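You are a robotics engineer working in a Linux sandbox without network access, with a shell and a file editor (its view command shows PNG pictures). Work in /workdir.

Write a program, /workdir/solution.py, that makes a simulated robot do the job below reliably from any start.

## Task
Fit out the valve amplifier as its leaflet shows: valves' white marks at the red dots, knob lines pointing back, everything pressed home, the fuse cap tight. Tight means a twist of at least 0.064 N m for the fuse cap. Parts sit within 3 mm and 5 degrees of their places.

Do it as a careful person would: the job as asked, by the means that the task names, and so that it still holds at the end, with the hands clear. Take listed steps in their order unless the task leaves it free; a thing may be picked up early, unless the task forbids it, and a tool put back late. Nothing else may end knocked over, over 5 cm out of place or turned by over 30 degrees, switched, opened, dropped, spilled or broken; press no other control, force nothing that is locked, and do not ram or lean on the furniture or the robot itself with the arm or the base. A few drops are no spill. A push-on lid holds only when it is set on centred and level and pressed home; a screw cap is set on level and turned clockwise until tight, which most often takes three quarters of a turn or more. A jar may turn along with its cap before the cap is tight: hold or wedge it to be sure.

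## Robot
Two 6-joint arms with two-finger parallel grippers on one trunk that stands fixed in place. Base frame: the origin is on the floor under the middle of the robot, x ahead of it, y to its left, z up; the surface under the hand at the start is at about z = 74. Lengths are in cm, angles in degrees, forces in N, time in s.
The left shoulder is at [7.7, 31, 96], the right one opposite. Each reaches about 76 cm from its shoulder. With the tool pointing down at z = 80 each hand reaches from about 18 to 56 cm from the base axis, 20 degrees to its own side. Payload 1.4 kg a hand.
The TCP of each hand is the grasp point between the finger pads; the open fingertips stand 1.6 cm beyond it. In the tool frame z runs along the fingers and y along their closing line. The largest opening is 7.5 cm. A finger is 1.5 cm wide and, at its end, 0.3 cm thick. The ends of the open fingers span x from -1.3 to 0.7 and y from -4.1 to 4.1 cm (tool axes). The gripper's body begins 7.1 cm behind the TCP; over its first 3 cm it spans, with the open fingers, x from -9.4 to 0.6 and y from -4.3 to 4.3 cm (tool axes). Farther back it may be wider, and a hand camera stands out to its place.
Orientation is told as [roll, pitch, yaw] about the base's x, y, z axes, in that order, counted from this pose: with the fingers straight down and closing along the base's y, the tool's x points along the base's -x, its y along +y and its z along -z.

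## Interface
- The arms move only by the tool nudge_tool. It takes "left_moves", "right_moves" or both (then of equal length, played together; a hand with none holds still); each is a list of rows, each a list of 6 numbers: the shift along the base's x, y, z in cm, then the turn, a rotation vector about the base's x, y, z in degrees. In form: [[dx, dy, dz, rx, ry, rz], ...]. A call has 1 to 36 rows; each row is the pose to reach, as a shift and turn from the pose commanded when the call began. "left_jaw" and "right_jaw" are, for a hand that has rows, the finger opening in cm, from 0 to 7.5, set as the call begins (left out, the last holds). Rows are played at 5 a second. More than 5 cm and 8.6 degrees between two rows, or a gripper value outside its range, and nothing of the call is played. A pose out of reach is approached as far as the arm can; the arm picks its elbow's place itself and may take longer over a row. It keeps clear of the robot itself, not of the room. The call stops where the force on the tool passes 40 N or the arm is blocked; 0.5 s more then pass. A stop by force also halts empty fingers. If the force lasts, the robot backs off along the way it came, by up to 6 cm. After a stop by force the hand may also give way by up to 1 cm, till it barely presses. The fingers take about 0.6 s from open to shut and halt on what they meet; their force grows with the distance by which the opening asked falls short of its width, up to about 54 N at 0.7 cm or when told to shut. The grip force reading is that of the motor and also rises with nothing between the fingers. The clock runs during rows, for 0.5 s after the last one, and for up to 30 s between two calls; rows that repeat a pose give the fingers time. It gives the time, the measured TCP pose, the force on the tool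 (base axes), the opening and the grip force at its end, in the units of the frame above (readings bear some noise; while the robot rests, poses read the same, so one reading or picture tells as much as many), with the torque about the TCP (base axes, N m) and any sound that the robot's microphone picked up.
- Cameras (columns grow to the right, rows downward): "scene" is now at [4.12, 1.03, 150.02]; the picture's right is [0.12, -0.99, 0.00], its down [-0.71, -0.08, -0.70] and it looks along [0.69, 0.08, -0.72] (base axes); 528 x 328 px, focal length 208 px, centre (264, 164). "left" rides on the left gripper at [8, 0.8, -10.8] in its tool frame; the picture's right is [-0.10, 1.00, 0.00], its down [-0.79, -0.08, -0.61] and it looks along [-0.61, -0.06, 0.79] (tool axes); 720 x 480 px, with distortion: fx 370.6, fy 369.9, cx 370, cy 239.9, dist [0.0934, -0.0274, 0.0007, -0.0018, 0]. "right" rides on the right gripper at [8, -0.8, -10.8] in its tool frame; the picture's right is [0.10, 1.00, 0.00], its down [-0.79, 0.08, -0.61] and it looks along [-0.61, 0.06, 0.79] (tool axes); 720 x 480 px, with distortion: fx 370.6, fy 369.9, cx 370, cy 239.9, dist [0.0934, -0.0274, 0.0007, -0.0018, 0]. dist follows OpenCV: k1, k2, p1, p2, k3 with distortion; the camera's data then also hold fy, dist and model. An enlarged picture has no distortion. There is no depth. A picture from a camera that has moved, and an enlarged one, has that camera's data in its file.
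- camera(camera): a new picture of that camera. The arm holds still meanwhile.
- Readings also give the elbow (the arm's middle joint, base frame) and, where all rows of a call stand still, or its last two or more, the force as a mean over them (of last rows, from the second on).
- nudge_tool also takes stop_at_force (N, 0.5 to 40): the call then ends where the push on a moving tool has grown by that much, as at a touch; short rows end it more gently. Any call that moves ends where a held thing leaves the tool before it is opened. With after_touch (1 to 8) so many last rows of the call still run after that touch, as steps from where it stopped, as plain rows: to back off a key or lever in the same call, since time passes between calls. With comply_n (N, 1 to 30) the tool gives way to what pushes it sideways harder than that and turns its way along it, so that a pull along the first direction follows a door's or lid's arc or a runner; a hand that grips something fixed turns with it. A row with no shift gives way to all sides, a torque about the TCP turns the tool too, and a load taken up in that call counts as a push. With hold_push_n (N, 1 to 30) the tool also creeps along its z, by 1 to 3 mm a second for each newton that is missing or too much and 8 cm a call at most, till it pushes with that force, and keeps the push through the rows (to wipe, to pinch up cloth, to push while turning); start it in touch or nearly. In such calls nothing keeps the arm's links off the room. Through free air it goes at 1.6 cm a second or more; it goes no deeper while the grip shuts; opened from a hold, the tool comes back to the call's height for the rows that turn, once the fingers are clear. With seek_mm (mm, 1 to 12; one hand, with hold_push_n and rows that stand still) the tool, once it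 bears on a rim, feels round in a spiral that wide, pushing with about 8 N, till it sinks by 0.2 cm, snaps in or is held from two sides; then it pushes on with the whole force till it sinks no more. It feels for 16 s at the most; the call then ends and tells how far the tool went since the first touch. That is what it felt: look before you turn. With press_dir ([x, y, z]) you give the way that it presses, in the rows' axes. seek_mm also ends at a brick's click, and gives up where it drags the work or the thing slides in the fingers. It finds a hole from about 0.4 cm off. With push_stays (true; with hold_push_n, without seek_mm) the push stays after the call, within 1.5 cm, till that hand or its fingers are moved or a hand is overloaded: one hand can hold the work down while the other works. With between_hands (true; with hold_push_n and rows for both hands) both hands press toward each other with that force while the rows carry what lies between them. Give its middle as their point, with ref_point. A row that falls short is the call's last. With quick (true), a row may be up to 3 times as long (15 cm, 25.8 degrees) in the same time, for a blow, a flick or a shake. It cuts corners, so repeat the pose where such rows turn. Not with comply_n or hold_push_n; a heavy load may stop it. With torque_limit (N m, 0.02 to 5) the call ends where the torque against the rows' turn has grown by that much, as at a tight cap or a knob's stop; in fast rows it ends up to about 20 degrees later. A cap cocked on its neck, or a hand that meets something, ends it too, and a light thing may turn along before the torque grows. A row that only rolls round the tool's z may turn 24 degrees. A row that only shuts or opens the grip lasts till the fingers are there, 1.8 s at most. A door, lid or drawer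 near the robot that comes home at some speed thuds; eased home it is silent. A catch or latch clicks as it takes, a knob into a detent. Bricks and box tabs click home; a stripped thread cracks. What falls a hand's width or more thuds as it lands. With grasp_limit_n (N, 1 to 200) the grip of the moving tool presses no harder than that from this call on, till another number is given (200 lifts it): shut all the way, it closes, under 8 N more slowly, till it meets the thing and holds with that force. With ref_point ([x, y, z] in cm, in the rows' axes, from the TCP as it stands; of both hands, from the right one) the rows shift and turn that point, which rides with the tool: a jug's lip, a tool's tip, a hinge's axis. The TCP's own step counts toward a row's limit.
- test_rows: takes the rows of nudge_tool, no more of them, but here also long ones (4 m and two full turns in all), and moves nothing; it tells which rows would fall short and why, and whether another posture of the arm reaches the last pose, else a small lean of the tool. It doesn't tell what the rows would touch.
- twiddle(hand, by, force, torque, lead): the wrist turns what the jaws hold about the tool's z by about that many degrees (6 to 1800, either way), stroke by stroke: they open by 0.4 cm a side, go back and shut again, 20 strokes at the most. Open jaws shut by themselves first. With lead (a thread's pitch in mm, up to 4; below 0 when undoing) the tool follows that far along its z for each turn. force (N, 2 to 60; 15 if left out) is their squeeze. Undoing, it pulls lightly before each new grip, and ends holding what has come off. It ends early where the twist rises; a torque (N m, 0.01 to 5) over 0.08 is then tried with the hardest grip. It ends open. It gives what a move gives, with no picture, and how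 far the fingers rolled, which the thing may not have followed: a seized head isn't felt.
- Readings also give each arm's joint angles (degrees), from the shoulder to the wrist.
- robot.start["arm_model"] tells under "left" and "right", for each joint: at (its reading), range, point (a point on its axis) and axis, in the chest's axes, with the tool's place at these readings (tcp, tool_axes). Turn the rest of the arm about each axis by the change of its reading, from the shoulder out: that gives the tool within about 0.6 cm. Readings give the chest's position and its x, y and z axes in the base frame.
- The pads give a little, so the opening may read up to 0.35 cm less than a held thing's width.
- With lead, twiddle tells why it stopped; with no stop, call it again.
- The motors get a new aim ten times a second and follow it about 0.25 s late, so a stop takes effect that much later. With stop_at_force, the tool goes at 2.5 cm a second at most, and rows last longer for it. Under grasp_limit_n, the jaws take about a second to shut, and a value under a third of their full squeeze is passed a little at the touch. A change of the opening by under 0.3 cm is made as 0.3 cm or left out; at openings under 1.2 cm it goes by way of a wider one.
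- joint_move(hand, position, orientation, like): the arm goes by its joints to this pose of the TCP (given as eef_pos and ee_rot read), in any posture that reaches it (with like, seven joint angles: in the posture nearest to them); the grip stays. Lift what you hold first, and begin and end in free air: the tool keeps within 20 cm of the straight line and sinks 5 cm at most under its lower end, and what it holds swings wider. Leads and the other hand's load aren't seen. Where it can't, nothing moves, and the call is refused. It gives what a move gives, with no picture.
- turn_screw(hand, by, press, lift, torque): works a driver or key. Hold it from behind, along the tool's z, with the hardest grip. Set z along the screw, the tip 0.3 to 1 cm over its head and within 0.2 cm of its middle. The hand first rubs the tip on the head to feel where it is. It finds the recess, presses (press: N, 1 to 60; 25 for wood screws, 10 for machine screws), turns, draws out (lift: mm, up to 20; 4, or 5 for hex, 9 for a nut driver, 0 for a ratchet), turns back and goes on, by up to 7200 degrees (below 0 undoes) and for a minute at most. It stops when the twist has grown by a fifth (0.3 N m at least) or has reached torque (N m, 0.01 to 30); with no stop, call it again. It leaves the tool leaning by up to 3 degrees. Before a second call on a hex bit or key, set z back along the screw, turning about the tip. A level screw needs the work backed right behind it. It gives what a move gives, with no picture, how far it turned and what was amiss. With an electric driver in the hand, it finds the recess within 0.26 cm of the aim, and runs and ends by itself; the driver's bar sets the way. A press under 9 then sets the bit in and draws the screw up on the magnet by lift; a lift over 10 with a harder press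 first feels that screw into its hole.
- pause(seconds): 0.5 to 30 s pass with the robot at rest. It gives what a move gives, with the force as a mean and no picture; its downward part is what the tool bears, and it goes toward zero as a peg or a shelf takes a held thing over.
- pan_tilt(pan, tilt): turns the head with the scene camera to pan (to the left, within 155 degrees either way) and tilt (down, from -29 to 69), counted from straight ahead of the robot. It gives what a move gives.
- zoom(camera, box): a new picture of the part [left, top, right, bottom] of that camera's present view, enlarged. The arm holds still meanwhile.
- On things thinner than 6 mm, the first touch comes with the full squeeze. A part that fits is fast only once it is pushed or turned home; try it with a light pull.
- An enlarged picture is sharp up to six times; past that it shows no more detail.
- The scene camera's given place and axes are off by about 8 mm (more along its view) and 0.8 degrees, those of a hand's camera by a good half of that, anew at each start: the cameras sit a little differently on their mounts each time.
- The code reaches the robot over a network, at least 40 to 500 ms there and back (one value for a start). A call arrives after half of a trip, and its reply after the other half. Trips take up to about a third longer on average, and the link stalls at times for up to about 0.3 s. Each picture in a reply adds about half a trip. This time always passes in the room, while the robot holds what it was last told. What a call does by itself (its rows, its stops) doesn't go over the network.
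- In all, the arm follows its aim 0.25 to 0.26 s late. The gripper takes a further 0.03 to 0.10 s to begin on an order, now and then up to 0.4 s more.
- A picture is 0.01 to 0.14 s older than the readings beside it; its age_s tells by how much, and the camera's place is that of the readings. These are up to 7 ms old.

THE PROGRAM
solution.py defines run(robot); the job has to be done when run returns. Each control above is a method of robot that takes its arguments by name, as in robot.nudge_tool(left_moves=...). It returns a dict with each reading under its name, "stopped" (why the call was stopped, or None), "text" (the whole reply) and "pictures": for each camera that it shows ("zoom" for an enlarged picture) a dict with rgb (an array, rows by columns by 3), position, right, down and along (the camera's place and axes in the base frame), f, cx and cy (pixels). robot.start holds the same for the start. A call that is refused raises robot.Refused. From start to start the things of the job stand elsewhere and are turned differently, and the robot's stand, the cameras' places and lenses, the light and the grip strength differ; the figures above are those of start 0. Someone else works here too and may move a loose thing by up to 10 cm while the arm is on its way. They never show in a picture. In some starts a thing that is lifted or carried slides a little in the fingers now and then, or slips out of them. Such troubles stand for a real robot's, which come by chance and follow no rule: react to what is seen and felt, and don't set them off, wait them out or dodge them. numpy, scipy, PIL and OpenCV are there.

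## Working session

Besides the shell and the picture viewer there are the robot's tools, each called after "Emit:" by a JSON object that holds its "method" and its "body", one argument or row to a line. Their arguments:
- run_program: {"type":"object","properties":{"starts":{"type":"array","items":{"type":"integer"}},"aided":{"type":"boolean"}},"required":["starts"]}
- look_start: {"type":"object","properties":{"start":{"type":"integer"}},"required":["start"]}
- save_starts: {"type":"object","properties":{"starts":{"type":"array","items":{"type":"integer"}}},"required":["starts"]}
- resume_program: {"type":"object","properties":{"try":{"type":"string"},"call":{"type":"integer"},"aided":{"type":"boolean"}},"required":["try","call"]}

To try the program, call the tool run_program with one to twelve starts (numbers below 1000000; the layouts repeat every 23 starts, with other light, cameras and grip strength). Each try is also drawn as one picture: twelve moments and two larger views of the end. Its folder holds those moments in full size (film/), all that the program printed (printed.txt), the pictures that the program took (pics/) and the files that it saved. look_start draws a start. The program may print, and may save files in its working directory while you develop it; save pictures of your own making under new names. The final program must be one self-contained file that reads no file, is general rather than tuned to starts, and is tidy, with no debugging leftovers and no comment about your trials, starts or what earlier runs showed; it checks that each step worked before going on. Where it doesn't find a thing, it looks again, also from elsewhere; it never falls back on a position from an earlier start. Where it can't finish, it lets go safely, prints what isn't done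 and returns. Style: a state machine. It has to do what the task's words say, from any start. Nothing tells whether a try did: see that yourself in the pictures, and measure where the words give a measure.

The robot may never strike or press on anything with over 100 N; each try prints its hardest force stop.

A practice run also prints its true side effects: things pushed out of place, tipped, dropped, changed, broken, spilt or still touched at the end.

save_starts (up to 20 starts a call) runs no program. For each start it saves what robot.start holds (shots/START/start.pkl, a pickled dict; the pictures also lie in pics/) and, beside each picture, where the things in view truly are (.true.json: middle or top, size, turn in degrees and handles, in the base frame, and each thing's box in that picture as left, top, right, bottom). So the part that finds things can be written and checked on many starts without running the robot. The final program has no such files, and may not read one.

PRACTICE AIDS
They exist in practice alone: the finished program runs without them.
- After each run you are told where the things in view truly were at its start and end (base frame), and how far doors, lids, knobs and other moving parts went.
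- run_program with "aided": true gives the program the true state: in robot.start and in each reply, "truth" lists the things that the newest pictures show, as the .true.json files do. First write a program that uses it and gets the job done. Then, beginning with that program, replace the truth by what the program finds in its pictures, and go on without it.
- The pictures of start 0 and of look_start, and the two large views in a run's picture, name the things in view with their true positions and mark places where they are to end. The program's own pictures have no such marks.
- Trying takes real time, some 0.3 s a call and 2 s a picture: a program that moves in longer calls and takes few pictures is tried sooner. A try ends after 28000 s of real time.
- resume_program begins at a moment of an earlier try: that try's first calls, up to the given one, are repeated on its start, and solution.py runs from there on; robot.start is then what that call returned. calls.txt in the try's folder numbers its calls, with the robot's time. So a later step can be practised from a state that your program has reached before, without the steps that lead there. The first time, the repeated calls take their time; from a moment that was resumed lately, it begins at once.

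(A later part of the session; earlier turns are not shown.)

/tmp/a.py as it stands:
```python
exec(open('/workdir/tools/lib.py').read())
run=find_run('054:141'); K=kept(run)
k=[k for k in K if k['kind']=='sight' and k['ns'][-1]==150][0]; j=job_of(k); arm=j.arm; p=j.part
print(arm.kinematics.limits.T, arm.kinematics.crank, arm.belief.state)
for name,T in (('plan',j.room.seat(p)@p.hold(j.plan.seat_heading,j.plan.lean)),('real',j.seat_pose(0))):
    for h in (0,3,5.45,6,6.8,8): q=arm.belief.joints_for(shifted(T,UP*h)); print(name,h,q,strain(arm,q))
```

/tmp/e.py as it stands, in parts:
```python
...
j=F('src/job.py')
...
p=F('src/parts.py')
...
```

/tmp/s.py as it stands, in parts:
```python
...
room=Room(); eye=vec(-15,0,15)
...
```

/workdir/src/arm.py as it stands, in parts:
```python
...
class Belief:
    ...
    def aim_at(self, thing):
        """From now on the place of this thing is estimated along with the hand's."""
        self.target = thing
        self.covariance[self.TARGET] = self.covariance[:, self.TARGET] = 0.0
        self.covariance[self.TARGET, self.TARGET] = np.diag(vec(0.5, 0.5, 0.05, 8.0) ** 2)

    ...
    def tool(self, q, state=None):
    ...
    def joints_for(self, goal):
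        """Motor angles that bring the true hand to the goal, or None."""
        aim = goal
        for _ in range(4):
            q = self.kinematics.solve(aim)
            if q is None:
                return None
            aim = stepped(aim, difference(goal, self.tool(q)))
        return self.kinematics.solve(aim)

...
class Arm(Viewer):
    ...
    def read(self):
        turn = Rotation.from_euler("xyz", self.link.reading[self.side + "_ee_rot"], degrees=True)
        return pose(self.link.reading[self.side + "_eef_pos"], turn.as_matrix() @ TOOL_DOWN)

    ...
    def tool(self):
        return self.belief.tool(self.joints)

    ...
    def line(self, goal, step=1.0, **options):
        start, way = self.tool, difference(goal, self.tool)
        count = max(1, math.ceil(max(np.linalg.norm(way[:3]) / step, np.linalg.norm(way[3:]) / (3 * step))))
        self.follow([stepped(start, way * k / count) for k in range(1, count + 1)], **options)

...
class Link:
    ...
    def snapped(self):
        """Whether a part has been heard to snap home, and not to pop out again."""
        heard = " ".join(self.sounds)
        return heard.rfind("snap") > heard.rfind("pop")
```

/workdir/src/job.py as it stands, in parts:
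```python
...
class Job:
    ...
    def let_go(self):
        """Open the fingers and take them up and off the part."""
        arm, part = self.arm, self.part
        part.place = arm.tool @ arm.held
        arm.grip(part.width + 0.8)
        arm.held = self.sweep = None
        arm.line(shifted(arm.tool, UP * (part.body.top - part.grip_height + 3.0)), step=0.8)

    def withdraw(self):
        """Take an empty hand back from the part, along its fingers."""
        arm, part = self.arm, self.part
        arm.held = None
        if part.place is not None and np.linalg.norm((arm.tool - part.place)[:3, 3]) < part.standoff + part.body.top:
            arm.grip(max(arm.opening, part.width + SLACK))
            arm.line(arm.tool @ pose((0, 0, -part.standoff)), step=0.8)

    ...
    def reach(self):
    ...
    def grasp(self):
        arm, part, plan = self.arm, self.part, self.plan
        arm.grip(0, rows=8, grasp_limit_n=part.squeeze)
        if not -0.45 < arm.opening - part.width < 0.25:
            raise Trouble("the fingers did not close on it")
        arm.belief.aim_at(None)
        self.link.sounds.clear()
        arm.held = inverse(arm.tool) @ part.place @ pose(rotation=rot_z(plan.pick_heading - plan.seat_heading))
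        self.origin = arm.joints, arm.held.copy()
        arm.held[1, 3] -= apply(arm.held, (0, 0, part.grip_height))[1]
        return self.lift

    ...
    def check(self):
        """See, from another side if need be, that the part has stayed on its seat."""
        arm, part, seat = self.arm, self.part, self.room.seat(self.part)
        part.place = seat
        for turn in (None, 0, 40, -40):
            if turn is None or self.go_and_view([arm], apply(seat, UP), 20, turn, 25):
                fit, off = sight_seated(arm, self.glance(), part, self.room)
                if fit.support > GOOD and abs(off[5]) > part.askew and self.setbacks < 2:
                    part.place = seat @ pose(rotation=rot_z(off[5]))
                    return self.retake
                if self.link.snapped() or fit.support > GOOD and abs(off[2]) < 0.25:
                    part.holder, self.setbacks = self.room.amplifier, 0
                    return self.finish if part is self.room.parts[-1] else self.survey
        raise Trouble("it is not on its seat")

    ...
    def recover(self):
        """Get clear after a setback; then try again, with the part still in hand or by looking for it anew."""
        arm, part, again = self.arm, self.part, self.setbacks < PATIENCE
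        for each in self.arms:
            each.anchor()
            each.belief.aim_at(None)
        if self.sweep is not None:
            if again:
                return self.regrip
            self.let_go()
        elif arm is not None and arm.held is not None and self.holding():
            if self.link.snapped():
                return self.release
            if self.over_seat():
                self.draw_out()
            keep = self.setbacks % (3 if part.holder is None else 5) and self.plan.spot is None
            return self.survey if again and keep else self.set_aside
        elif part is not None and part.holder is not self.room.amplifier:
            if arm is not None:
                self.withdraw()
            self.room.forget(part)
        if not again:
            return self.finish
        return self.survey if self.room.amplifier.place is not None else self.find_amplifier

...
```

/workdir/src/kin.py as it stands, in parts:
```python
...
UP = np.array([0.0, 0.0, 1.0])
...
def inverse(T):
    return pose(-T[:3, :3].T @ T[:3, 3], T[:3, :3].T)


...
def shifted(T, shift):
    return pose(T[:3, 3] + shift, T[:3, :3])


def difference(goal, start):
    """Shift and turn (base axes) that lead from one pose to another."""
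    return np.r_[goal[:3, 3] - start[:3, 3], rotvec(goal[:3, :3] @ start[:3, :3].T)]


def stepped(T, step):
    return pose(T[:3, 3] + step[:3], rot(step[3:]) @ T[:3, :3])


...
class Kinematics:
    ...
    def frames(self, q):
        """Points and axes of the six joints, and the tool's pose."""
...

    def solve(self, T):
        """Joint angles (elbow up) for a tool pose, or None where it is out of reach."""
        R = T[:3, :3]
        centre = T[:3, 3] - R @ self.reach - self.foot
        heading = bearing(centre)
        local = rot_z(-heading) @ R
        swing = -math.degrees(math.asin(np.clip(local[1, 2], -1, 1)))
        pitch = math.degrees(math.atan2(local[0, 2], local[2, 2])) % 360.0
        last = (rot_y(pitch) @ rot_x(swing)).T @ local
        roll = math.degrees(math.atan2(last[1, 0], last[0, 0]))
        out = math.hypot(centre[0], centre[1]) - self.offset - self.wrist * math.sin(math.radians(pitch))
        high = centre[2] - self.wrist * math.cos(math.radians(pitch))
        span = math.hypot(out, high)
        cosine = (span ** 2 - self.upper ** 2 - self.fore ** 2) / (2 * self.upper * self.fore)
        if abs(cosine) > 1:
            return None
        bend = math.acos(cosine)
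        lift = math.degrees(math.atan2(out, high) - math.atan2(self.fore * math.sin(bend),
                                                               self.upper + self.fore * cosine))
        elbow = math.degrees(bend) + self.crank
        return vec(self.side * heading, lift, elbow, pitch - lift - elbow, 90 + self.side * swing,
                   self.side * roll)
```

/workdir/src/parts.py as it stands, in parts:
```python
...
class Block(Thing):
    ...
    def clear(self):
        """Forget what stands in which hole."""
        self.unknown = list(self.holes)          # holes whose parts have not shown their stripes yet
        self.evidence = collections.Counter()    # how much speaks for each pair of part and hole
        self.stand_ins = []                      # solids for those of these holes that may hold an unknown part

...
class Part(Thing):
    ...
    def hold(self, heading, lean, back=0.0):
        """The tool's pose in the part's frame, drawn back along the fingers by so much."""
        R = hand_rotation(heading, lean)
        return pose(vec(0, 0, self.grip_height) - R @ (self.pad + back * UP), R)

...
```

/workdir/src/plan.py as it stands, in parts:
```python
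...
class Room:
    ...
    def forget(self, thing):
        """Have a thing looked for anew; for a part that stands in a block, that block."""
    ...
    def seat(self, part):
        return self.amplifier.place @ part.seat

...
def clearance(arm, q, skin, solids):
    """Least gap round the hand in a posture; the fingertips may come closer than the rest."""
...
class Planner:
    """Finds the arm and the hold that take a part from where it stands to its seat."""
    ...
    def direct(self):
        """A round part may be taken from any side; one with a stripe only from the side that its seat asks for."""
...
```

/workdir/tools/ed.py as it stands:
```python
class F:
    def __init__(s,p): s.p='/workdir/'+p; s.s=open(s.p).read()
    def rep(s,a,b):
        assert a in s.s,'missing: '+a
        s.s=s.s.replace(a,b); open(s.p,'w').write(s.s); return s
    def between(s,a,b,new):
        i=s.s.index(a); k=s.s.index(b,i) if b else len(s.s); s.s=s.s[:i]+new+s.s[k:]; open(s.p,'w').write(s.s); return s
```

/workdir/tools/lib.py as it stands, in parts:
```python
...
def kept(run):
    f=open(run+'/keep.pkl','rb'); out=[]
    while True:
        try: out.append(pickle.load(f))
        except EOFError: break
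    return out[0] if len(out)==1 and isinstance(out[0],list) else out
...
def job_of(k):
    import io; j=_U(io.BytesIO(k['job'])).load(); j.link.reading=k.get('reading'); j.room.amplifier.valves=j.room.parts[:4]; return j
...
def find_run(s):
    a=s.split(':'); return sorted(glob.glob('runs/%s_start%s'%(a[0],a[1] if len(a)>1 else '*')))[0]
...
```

```bash
cd /workdir && python3 - <<'E'
exec(open('tools/ed.py').read())
F('src/kin.py').rep('''    def solve(self, T):
        """Joint angles (elbow up) for a tool pose, or None where it is out of reach."""''','''    def solve(self, T, slack=0.0):
        """Joint angles (elbow up) for a tool pose, or None where it is out of reach by more than the slack."""''').rep('''        if abs(cosine) > 1:
            return None
        bend = math.acos(cosine)
''','''        if abs(cosine) > 1 + slack:
            return None
        cosine = min(max(cosine, -1.0), 1.0)
        bend = math.acos(cosine)
''')
F('src/arm.py').rep('''            q = self.kinematics.solve(aim)
            if q is None:
                return None
            aim = stepped(aim, difference(goal, self.tool(q)))
''','''            q = self.kinematics.solve(aim, slack=0.25)
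            if q is None:
                return None
            aim = stepped(goal, difference(self.kinematics.frames(q)[2], self.tool(q)))
''')
F('src/job.py').rep('''        arm.held = self.sweep = None
        arm.line(shifted(arm.tool, UP * (part.body.top - part.grip_height + 3.0)), step=0.8)
''','''        arm.held = self.sweep = None
        try:
            arm.line(shifted(arm.tool, UP * (part.body.top - part.grip_height + 3.0)), step=0.8)
        except Trouble:
            self.withdraw()
''').rep('''                    part.holder, self.setbacks = self.room.amplifier, 0
''','''                    part.holder, self.setbacks = self.room.amplifier, 0
                    self.link.sounds.clear()
''').rep('''                self.withdraw()
            self.room.forget(part)
''','''                self.withdraw()
            if self.link.snapped():
                return self.check
            self.room.forget(part)
''').rep('''        arm.belief.aim_at(None)
        self.link.sounds.clear()
''','''        arm.belief.aim_at(None)
''')
E
python3 /tmp/a.py | tail -6; grep -n "sounds" src/*.py
```

```text
real 0 [ 42.31  52.7   60.26  28.66 118.67  32.47] 0.8185860127407636
real 3 [ 42.31  51.59  55.41  34.62 118.66  32.48] 0.9390399849330877
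real 5.45 [ 42.31  51.47  50.11  40.04 118.68  32.47] 1.1650605610260916
real 6 [ 42.3   51.57  48.7   41.36 118.68  32.46] 1.2562817599114666
real 6.8 [ 42.3   51.8   46.46  43.36 118.69  32.46] 1.4499306803748138
real 8 [ 42.3   52.42  42.61  46.6  118.7   32.45] 2.081361637399967
src/arm.py:331:        self.robot, self.reading, self.sounds = robot, robot.start, []
src/arm.py:335:        self.sounds += [line for line in self.reading["text"].split("\n") if line.startswith("heard")]
src/arm.py:340:        heard = " ".join(self.sounds)
src/job.py:497:                    self.link.sounds.clear()
```

```bash
cd /workdir && python3 - <<'E'
exec(open('tools/ed.py').read())
F('src/job.py').rep('''        arm.belief.aim_at(None)
        arm.held = inverse(arm.tool) @ part.place @''','''        arm.belief.aim_at(None)
        self.link.sounds.clear()
        arm.held = inverse(arm.tool) @ part.place @''')
E
cat > /tmp/a.py <<'E'
exec(open('/workdir/tools/lib.py').read())
for r in ('054:132','054:143','054:139','053:148','053:149','053:156'):
    run=find_run(r); K=kept(run); rd=[x for x in K if x.get('reading')][-1]['reading']
    k=[k for k in K if k['kind']=='state' and k['name']=='approach' and k['part']=='shield'][0]; j=job_of(k); j.link.reading=rd; p=j.part; s=r
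    for g in (7.6,7.0,6.5,6.0):
        p.grip_height=g; pl=Planner(j.room,j.arms,p); b=pl.direct()
        if b is None: s+=' | none'; continue
        q=b.arm.belief.joints_for(j.room.seat(p)@p.hold(b.seat_heading,b.lean))
        s+=' | %s %d %d c%.1f gap%.2f'%(b.arm.side[0],b.lean,b.seat_heading,b.cost,clearance(b.arm,q,pl.snug,pl.solids))
    print(s)
E
python3 /tmp/a.py
```

```text
054:132 | l 50 -20 c2.5 gap1.09 | l 45 -20 c2.5 gap1.00 | l 45 -20 c2.5 gap1.00 | l 45 -20 c2.4 gap1.00
054:143 | l 45 -10 c2.3 gap1.09 | l 45 -10 c2.4 gap1.00 | l 45 -10 c2.3 gap1.00 | l 45 -10 c2.3 gap1.00
054:139 | l 40 -10 c1.7 gap1.10 | l 40 -10 c1.8 gap1.00 | l 40 -10 c1.8 gap1.00 | l 40 -10 c1.9 gap0.93
053:148 | l 25 -10 c0.7 gap1.11 | l 30 -10 c0.9 gap1.01 | l 30 -10 c1.2 gap0.87 | l 30 -50 c1.6 gap0.96
053:149 | r 35 0 c1.7 gap1.10 | r 35 0 c1.8 gap1.00 | r 35 -10 c1.9 gap1.00 | r 35 -10 c2.3 gap0.85
053:156 | l 30 0 c0.7 gap1.10 | l 30 -10 c0.9 gap1.01 | l 30 -10 c1.2 gap0.87 | l 30 -50 c1.6 gap0.96
```

```bash
cd /workdir && ls && wc -l src/*.py && cat b.sh mk.sh
```

```text
__pycache__
b.sh
bak
exp
mk.sh
pics
runs
shots
solution.py
src
start0
tools
view
   341 src/arm.py
   167 src/find.py
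   539 src/job.py
   150 src/kin.py
     2 src/main.py
    60 src/model.py
   304 src/parts.py
   280 src/plan.py
   157 src/see.py
   363 src/vision.py
  2363 total
#!/bin/bash
cd /workdir; ./mk.sh src/{kin,vision,model,parts,arm,plan,see,find,job}.py exp/{aid,dbg}.py "$@"
#!/bin/bash
# concatenate parts into solution.py
cd /workdir
out=""
for f in "$@"; do cat $f; echo; echo; done > solution.py
python3 -m py_compile solution.py
```

```bash
cd /workdir && cat src/job.py
```

```text
# ----------------------------------------------------------------- the job

FLEX = 0.03    # cm that the readings sink for each newton of push, beyond what the hand truly does
HOVER = 0.5    # cm between a held part and the opening that it is aimed at
OUTWARD = (-0.04, -0.15, 0.05, -0.25, -0.08, 0.12)    # cm by which the tries at an opening are aimed away from the arm
THREAD, PITCH = 0.3, 0.15    # cm that the fuse cap sinks on its thread: in all, and in one turn
TIGHT = 0.13   # N m by which a tight cap's twist stands over that of a running one
PUSHES = ((25, 0), (23, 2), (32, 0), (25, 3.5), (37, 0), (37, 0))    # N of each press, and degrees by which it rocks
FOLDED = (0.0, 102.0, 78.0, 90.0, 0.0)    # joint angles of a parked arm, from the shoulder on
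PATIENCE = 7   # setbacks with one part after which the job is given up
REACH = Box((20, -55, TABLE), (90, 55, TABLE))    # the stretch of table ahead of the head that the arms can work on


class Job:
    """The state machine: each state is a method that returns the next one."""

    def __init__(self, robot):
        self.link = Link(robot)
        self.head, self.arms = Head(self.link), [Arm(self.link, side) for side in ("left", "right")]
        self.room = Room()
        self.oriented = set()
        self.coverage = self.part = self.arm = self.plan = self.origin = self.sweep = None
        self.gate = self.misses = self.setbacks = 0
        self.turned, self.twists = 0.0, []

    def run(self):
        state = self.prepare
        for _ in range(3000):
            try:
                state = state()
            except (Trouble, ValueError, self.link.robot.Refused) as trouble:
                print(f"{self.part.name if self.part else 'at the outset'}: {trouble}")
                self.setbacks += 1
                state = self.recover if self.setbacks <= PATIENCE + 3 else None
            if state is None:
                break
        left = [part.name for part in self.room.parts if part.holder is not self.room.amplifier]
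        print("Not fitted: " + ", ".join(left) if left else "All parts are fitted.")

    # ---- moves and looks that the states share

    def travel(self, arm, goal, jaw=None):
        skin = Gripper(max(arm.opening, jaw or 0)).skin()
        carried = self.part if arm.held is not None else None
        if carried is not None:
            skin = np.r_[skin, apply(arm.held, carried.skin())]
        route = plan_route(arm, goal, skin, self.room.solids(without=carried))
        if route is None:
            raise Trouble("there is no free way")
        arm.glide(route, rest=1, jaw=jaw)

    def park(self, arm, work):
        """Fold the arm and swing it aside, away from the place of work."""
        heading = bearing(work[:3, 3] - arm.kinematics.foot) + (65 if arm.side == "left" else -65)
        goal = arm.belief.tool(np.r_[arm.kinematics.side * np.clip(heading, -120, 120), FOLDED])
        if np.linalg.norm(difference(goal, arm.tool)[:3]) > 6:
            self.travel(arm, goal)

    def overlook(self, work, zone):
        """The head's view of a zone round a place of work, with the arms out of the way."""
        for arm in self.arms:
            self.park(arm, work)
        self.head.face(work[:3, 3])
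        return Outlook(self.head, self.head.close_up(apply(work, zone.corners()), 0.0), self.room)

    def take_up(self, arm):
        """Make this the working arm."""
        self.arm = arm
        for each in self.arms:
            each.anchor()
        self.park(self.arms[arm is self.arms[0]], self.room.amplifier.place)
        if arm not in self.oriented:
            self.orient(arm)

    def orient(self, arm):
        """Learn where a hand truly is by looking at the amplifier with it, from afar and then from near by."""
        amplifier = self.room.amplifier

        def finds(distance, turn, lean, draws):
            _, goal = plan_view(self.room, [arm], apply(amplifier.place, (-3, 0, PLATE)), distance, turn, lean)
            if goal is not None:
                self.travel(arm, goal, jaw=7.5)
            return goal is not None and sight(arm, arm.picture(), amplifier, self.room, draws).support > 0.58

        for turn in (0, 30, -30):
            if finds(34, turn, 10, 30) and finds(22, turn, 25, 3):
                return self.oriented.add(arm)
            arm.belief = Belief(arm.kinematics)
        raise Trouble("the hand camera does not find the amplifier")

    def go_and_view(self, arms, point, distance, turn, lean, worth=None):
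        """Bring one of the arms' cameras to where it sees a point; tell whether one can."""
        arm, goal = plan_view(self.room, arms, point, distance, turn, lean, worth)
        if arm is not None:
            self.take_up(arm)
            self.travel(arm, goal, jaw=7.5)
        return arm is not None

    def confirm(self, view, thing):
        """Measure a standing thing if it should be in the picture; tell whether the picture agrees with its place."""
        return not in_sight(self.arm, thing, self.room) or sight(self.arm, view, thing, self.room).support > GOOD

    def glance(self):
        """A picture of the working hand; the amplifier in it, if any, tells where the hand is."""
        view = self.arm.picture()
        self.confirm(view, self.room.amplifier)
        return view

    def grasp_pose(self, back=0.0):
        plan = self.plan
        return self.part.place @ self.part.hold(plan.pick_heading, plan.lean, back + SHALLOW * (plan.spot is not None))

    def seat_pose(self, height, turn=0.0):
        """The tool's pose that holds the part this high over its seat."""
        return self.room.seat(self.part) @ pose((0, 0, height), rot_z(turn)) @ inverse(self.arm.held)

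    def resting_place(self):
        """Where the held part may be stood: on its plan's spot, or else where the hand took it from."""
        joints, held = self.origin
        return self.arm.belief.tool(joints) @ held if self.plan.spot is None else self.plan.spot

    def offset(self):
        """Shift and turn of the held part from its seat."""
        return own_step(self.arm.tool @ self.arm.held, self.room.seat(self.part))

    def over_seat(self):
        return np.linalg.norm(self.offset()[:2]) < 2

    def heading(self):
        """The hand's heading, counted from that of the part's seat."""
        return bearing((inverse(self.room.seat(self.part)) @ self.arm.tool)[:3, 1]) - 90

    def tip(self):
        """The lowest point of the held part, in the tool's frame."""
        return apply(self.arm.held, (0, 0, -self.part.hangs))

    def holding(self):
        """Whether the fingers are on the part, which may have slid to where it is thinner."""
        width = self.part.width
        return min(width - 0.45, 0.6 * width) < self.arm.opening < 2 * self.part.body.radius + 0.25

    def look_at_part(self):
        part, view = self.part, self.glance()
        within = inverse(part.guide.place) @ part.place
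        if not self.confirm(view, part.guide):
            raise Trouble("it is not where it was")
        part.place = part.guide.place @ within

    def look_at_held(self, view):
        """Find how the part sits in the hand. If it seems to have slid, a closer look has to bear that out."""
        arm, part = self.arm, self.part
        if not self.holding():
            raise Trouble("it is not in the hand")
        slid = sight_slid(arm, view, part, self.room)
        support, held = sight_held(arm, arm.held, part, self.room)
        if slid is not None:
            rival, slid = sight_held(arm, slid, part, self.room)
            if rival > support - 0.1:
                support, held = rival, slid
        arm.held, part.place = held, arm.tool @ held
        return support > GOOD

    def look_at_seat(self, view):
        self.part.place = self.arm.tool @ self.arm.held
        return self.confirm(view, self.room.amplifier)

    def doubt(self, reason):
        """A setback at first; if the same doubt outlasts looking anew, the work goes on."""
        if self.setbacks < 2:
            raise Trouble(reason)

    def height_under_load(self, force):
        """How high the held part is over its seat while the hand presses on it."""
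        arm, part = self.arm, self.part
        part.place = arm.tool @ arm.held
        fit = sight_bent(arm, arm.picture(), self.room, force)
        if fit.support < GOOD:
            return self.offset()[2] + FLEX * force
        return (inverse(arm.mount @ fit.T @ part.seat) @ arm.held)[2, 3]

    def draw_out(self):
        """Take the held part up off its seat, pulling harder where it sticks."""
        arm, clear = self.arm, self.part.gates[0] + 3.0
        for pull in (0.0, 15.0, 28.0):
            if self.offset()[2] < clear - 1.5:
                arm.bear(-pull, self.tip(), self.seat_pose(0.0))
                arm.line(shifted(arm.tool, UP * max(clear - self.offset()[2], 0.0)), step=0.4)

    def let_go(self):
        """Open the fingers and take them up and off the part."""
        arm, part = self.arm, self.part
        part.place = arm.tool @ arm.held
        arm.grip(part.width + 0.8)
        arm.held = self.sweep = None
        try:
            arm.line(shifted(arm.tool, UP * (part.body.top - part.grip_height + 3.0)), step=0.8)
        except Trouble:
            self.withdraw()

    def withdraw(self):
        """Take an empty hand back from the part, along its fingers."""
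        arm, part = self.arm, self.part
        arm.held = None
        if part.place is not None and np.linalg.norm((arm.tool - part.place)[:3, 3]) < part.standoff + part.body.top:
            arm.grip(max(arm.opening, part.width + SLACK))
            arm.line(arm.tool @ pose((0, 0, -part.standoff)), step=0.8)

    # ---- states

    def prepare(self):
        for arm in self.arms:
            if not calibrate_mount(arm, arm.lens):
                calibrate_mount(arm, arm.picture())
        return self.find_amplifier

    def find_amplifier(self):
        amplifier, ahead = self.room.amplifier, self.link.reading["head pan, tilt"][0]
        wide, near = Box(-REACH.half, REACH.half), Box((-20, -25, 0), (20, 25, 0))
        for pan in (0, 25, -25, 60, -60, 0):
            work = pose(rotation=rot_z(ahead + pan)) @ pose(REACH.middle)
            guesses = self.overlook(work, wide).guesses(amplifier, work, wide)
            finding = self.overlook(guesses[0], near).find(amplifier, guesses[0], near) if guesses else None
            if finding is not None:
                self.room.place_amplifier(finding.place)
                self.head.correct(finding.place @ inverse(finding.fit.T))
                return self.survey
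        raise Trouble("the amplifier is not to be seen")

    def survey(self):
        """Look the table over with the head; what has left its place is looked for anew."""
        room, amplifier = self.room, self.room.amplifier
        outlook = self.overlook(amplifier.place, ZONE)
        finding = outlook.measure(amplifier, amplifier.place, outlook.close_up(amplifier, [amplifier.place]), 0.3)
        if finding.fit.support < GOOD:
            return self.find_amplifier
        if np.linalg.norm(difference(finding.place, amplifier.place) * (1, 1, 1, 0, 0, 0.25)) > 0.3:
            room.place_amplifier(finding.place)
        if self.arm is not None and self.arm.held is not None:
            return self.carry
        for thing in room.standing():
            if thing.likeness > 0.4 and outlook.likeness_in_place(thing) < 0.5 * thing.likeness:
                room.forget(thing)
        outlook.look_for(room.missing())
        for thing in room.standing():
            thing.likeness = 0.0 if thing.place is None else outlook.likeness_in_place(thing)
        self.coverage = Coverage(room)
        self.coverage.note(outlook, [limb for arm in self.arms for limb in arm.limbs()])
        return self.search

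    def search(self):
        """Look for what is still missing with a hand camera, each time where least has been seen."""
        if not self.room.missing() or self.coverage.looks > 14:
            return self.choose
        spot = self.coverage.next_spot()
        if self.go_and_view(self.arms, spot, 30, 0, 0, lambda eye: 10 * self.coverage.worth(spot, eye)):
            outlook = Outlook(self.arm, self.glance(), self.room)
            outlook.look_for(self.room.missing())
            self.coverage.note(outlook)
        return self.search

    def choose(self):
        """Take the leaflet's next part in hand, and settle the arm and the hold for it."""
        part = self.part = next(part for part in self.room.parts if part.holder is not self.room.amplifier)
        if part.place is None:
            raise Trouble("it is not to be found")
        if part.badge and not part.turn_seen:
            return self.inspect
        self.plan = Planner(self.room, self.arms, part).best()
        if self.plan is None:
            raise Trouble("no hold reaches both the part and its seat")
        known = self.plan.arm in self.oriented
        self.take_up(self.plan.arm)
        return self.approach if known else self.choose

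    def inspect(self):
        """Look at the part from side after side, each time where most is yet unseen, until its stripe shows."""
        part = self.part

        def shown(eye):
            back = pose(-part.place[:3, 3])
            screens = [(part.opaque, np.eye(4), 0.055)] + moved_screens(back, self.room.screens(part))
            return part.badge.shown(apply(back, eye), screens)

        unseen = 1 - 0.3 * shown(self.head.camera[:3, 3])
        for _ in range(8):
            if self.go_and_view(self.arms, apply(part.place, UP), 22, 0, 20, lambda eye: 3 * unseen @ shown(eye)):
                outlook = Outlook(self.arm, self.glance(), self.room)
                if part.holder is None:
                    outlook.look_for([part])
                else:
                    outlook.fill(part.holder)
                if part.turn_seen:
                    return self.choose
                unseen *= 1 - 0.6 * shown(outlook.eye)
        raise Trouble("its stripe is not to be seen")

    def approach(self):
        arm, part, planned = self.arm, self.part, self.part.place
        self.travel(arm, self.grasp_pose(part.standoff + 3), jaw=part.width + SLACK)
        arm.belief.aim_at(part.guide)
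        self.look_at_part()
        return self.choose if part.badge and abs(own_step(part.place, planned)[5]) > 10 else self.reach

    def reach(self):
        arm = self.arm
        for back, step, within in ((0.6 * self.part.standoff, 0.8, 0.2), (0.0, 0.3, 0.1)):
            arm.line(self.grasp_pose(back), step=step)
            arm.settle(self.grasp_pose(back), self.part.pad, within)
            self.look_at_part()
        arm.settle(self.grasp_pose(), self.part.pad, 0.1)
        return self.grasp

    def grasp(self):
        arm, part, plan = self.arm, self.part, self.plan
        arm.grip(0, rows=8, grasp_limit_n=part.squeeze)
        if not -0.45 < arm.opening - part.width < 0.25:
            raise Trouble("the fingers did not close on it")
        arm.belief.aim_at(None)
        self.link.sounds.clear()
        arm.held = inverse(arm.tool) @ part.place @ pose(rotation=rot_z(plan.pick_heading - plan.seat_heading))
        self.origin = arm.joints, arm.held.copy()
        arm.held[1, 3] -= apply(arm.held, (0, 0, part.grip_height))[1]
        return self.lift

    def lift(self):
        arm, start = self.arm, self.arm.tool
        if self.plan.spot is not None:
            arm.line(start @ pose((0, 0, -7)), step=0.5)
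            return self.set_aside
        if self.over_seat():
            self.draw_out()
            return self.survey
        arm.line(shifted(start, UP * (self.part.draw + 1.0)), step=0.3)
        arm.line(shifted(start, UP * 5.0))
        return self.carry

    def set_aside(self):
        """Stand the held part down, feeling round for the hole where it came out of one."""
        arm, part = self.arm, self.part
        self.travel(arm, shifted(self.resting_place() @ inverse(arm.held), UP * (part.draw + 3.0)))
        gap = HOVER if self.look_at_held(self.glance()) else 3.0
        spot = self.resting_place()
        hover = shifted(spot @ inverse(arm.held), part.draw * UP + gap * arm.arc(self.tip()))
        arm.line(hover, step=0.6)
        arm.settle(hover, self.tip(), 0.1)
        arm.touch_down(self.tip())
        if part.draw:
            arm.feel_for_hole()
        arm.relax()
        self.let_go()
        part.place, part.likeness = pose(np.r_[part.place[:2, 3], spot[2, 3]], rot_z(bearing(part.place[:3, 0]))), 0.0
        return self.survey if self.setbacks < PATIENCE else self.finish

    def carry(self):
        self.gate = self.misses = 0
        self.travel(self.arm, self.seat_pose(self.part.gates[0] + 3.0))
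        view = self.arm.picture()
        found = self.look_at_seat(view)
        if not self.look_at_held(view):
            raise Trouble("it is not to be seen between the fingers")
        if not found:
            self.doubt("its seat is not where it was")
        return self.align

    def align(self):
        """Hover where the shoulder alone would lower the part into its next opening."""
        arm, part = self.arm, self.part
        gate, arc = part.gates[self.gate], arm.arc(self.tip())
        if clearance(arm, arm.posture(self.seat_pose(0.0)), Gripper(arm.opening).skin(), self.room.solids(part)) < -0.5:
            raise Trouble("as it sits in the fingers, the hand has no room at its seat")
        aside = OUTWARD[self.misses] * unit((part.place[:3, 3] - arm.kinematics.foot) * (1, 1, 0))
        arm.line(shifted(self.seat_pose(gate), aside + (HOVER + 0.3) * arc), step=0.6)
        found = []
        while len(found) < 5:
            arm.settle(shifted(self.seat_pose(gate), aside + HOVER * arc), self.tip(), 0.07, 3, arc)
            view = arm.picture()
            found.append(self.look_at_seat(view))
            if (len(found) > 1 or self.look_at_held(view)) and found[-1]:
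                miss = apply(arm.tool, self.tip()) - apply(self.seat_pose(gate), self.tip()) - aside
                if np.linalg.norm(miss - miss[2] * arc) < part.leeway:
                    break
        if not any(found):
            self.doubt("its seat is not where it was")
        return self.insert

    def insert(self):
        arm, part = self.arm, self.part
        gate = part.gates[self.gate]
        for depth in part.probes:
            arm.sink(self.tip(), self.offset()[2] - gate + depth)
            if self.offset()[2] < gate - 0.4:
                break
        if part.shove:
            arm.bear(part.shove, self.tip(), self.seat_pose(0.0))
        height = self.height_under_load(part.shove or 2.5 * depth)
        if part.shove:
            arm.relax()
        if height > gate - 0.2:
            return self.back_off
        if self.gate + 1 == len(part.gates):
            return getattr(self, part.fastening)
        self.gate += 1
        return self.align

    def back_off(self):
        """Lift the part off the rim that it has met, to aim it anew."""
        self.misses += 1
        if self.misses == len(OUTWARD):
            raise Trouble("the part does not go in")
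        self.arm.sink(self.tip(), -1.0)
        return self.align

    def slide(self):
        """Run the shield down its socket first, as a push would swing it in the fingers."""
        self.arm.line(self.seat_pose(0.2), step=0.25)
        return self.press if self.height_under_load(3.0) < self.part.gates[-1] - 0.4 else self.back_off

    def press(self):
        """Press ever harder, and rock, until the part snaps home; in the end its height alone has to tell."""
        for force, rock in PUSHES:
            self.arm.bear(force, self.tip(), self.seat_pose(0.0), rock)
            self.arm.relax()
            if self.link.snapped():
                return self.release
            view = self.arm.picture()
            seen = self.look_at_seat(view) & self.look_at_held(view)
            if seen and self.offset()[2] > self.part.gates[-1] - 0.15:
                return self.back_off
        if seen and self.setbacks >= 3 and self.offset()[2] < 0.2:
            return self.release
        raise Trouble("it does not go home")

    def lower(self):
        """Take the fuse as far down its bore as the fingers can; it slides the rest of the way."""
        self.arm.line(self.seat_pose(0.55), step=0.25)
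        if self.height_under_load(2.0) > 1.1:
            raise Trouble("the fuse sticks in its holder")
        self.arm.relax()
        return self.release

    def set_on(self):
        """Bring the cap down on the start of its thread."""
        self.arm.sink(self.tip(), self.offset()[2] + 0.5)
        if self.height_under_load(3.0) > THREAD + 0.2:
            raise Trouble("the cap does not reach its thread")
        self.turned, self.twists = 0.0, []
        self.sweep = plan_sweep(self.room, self.arm, self.part, self.plan)
        return self.screw

    def screw(self):
        """One clockwise stroke. On a tight cap the fingers slip, and the twist stays high."""
        arm, seat = self.arm, self.room.seat(self.part)
        start, stroke = inverse(seat) @ arm.tool, self.heading() - self.sweep[0]
        path = [seat @ pose(rotation=rot_z(-turn)) @ start for turn in np.linspace(0, stroke, 2 + int(stroke / 4))[1:]]
        arm.follow(path, push=2.5, point=self.tip(), rest=2)
        self.turned += stroke
        self.twists.append(self.link.reading[arm.side + "_torque"][2])
        arm.relax()
        if len(self.twists) > 4 and min(self.twists[-2:]) > np.median(self.twists[:-2]) + TIGHT:
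            return self.release
        if self.turned > 1300:
            raise Trouble("the cap does not get tight")
        return self.regrip

    def regrip(self):
        arm, part, seat = self.arm, self.part, self.room.seat(self.part)
        rise = max(THREAD - PITCH * self.turned / 360, 0.0) + 0.1
        arm.grip(part.width + 1.0)
        low, high = self.heading(), self.sweep[1]
        path = [seat @ pose((0, 0, rise)) @ part.hold(heading, self.plan.lean)
                for heading in np.linspace(low, high, 2 + int(abs(high - low) / 6))]
        arm.follow(path[1:])
        sight(arm, arm.picture(), self.room.amplifier, self.room)
        arm.settle(path[-1], part.pad, 0.1, 3)
        arm.relax()
        arm.grip(0, rows=5, grasp_limit_n=part.squeeze)
        if not self.holding():
            raise Trouble("the fingers did not close on it")
        arm.held = inverse(arm.tool) @ seat @ pose((0, 0, rise - 0.1))
        return self.screw

    def release(self):
        self.let_go()
        return self.check

    def check(self):
        """See, from another side if need be, that the part has stayed on its seat."""
        arm, part, seat = self.arm, self.part, self.room.seat(self.part)
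        part.place = seat
        for turn in (None, 0, 40, -40):
            if turn is None or self.go_and_view([arm], apply(seat, UP), 20, turn, 25):
                fit, off = sight_seated(arm, self.glance(), part, self.room)
                if fit.support > GOOD and abs(off[5]) > part.askew and self.setbacks < 2:
                    part.place = seat @ pose(rotation=rot_z(off[5]))
                    return self.retake
                if self.link.snapped() or fit.support > GOOD and abs(off[2]) < 0.25:
                    part.holder, self.setbacks = self.room.amplifier, 0
                    self.link.sounds.clear()
                    return self.finish if part is self.room.parts[-1] else self.survey
        raise Trouble("it is not on its seat")

    def retake(self):
        """Go back for a knob whose line points astray, to pull it off and set it on anew."""
        self.plan = self.plan._replace(pick_heading=self.plan.seat_heading)
        self.setbacks += 1
        return self.approach

    def recover(self):
        """Get clear after a setback; then try again, with the part still in hand or by looking for it anew."""
        arm, part, again = self.arm, self.part, self.setbacks < PATIENCE
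        for each in self.arms:
            each.anchor()
            each.belief.aim_at(None)
        if self.sweep is not None:
            if again:
                return self.regrip
            self.let_go()
        elif arm is not None and arm.held is not None and self.holding():
            if self.link.snapped():
                return self.release
            if self.over_seat():
                self.draw_out()
            keep = self.setbacks % (3 if part.holder is None else 5) and self.plan.spot is None
            return self.survey if again and keep else self.set_aside
        elif part is not None and part.holder is not self.room.amplifier:
            if arm is not None:
                self.withdraw()
            if self.link.snapped():
                return self.check
            self.room.forget(part)
        if not again:
            return self.finish
        return self.survey if self.room.amplifier.place is not None else self.find_amplifier

    def finish(self):
        """Take the hands clear."""
        if self.room.amplifier.place is not None:
            for arm in self.arms:
                self.park(arm, self.room.amplifier.place)
```

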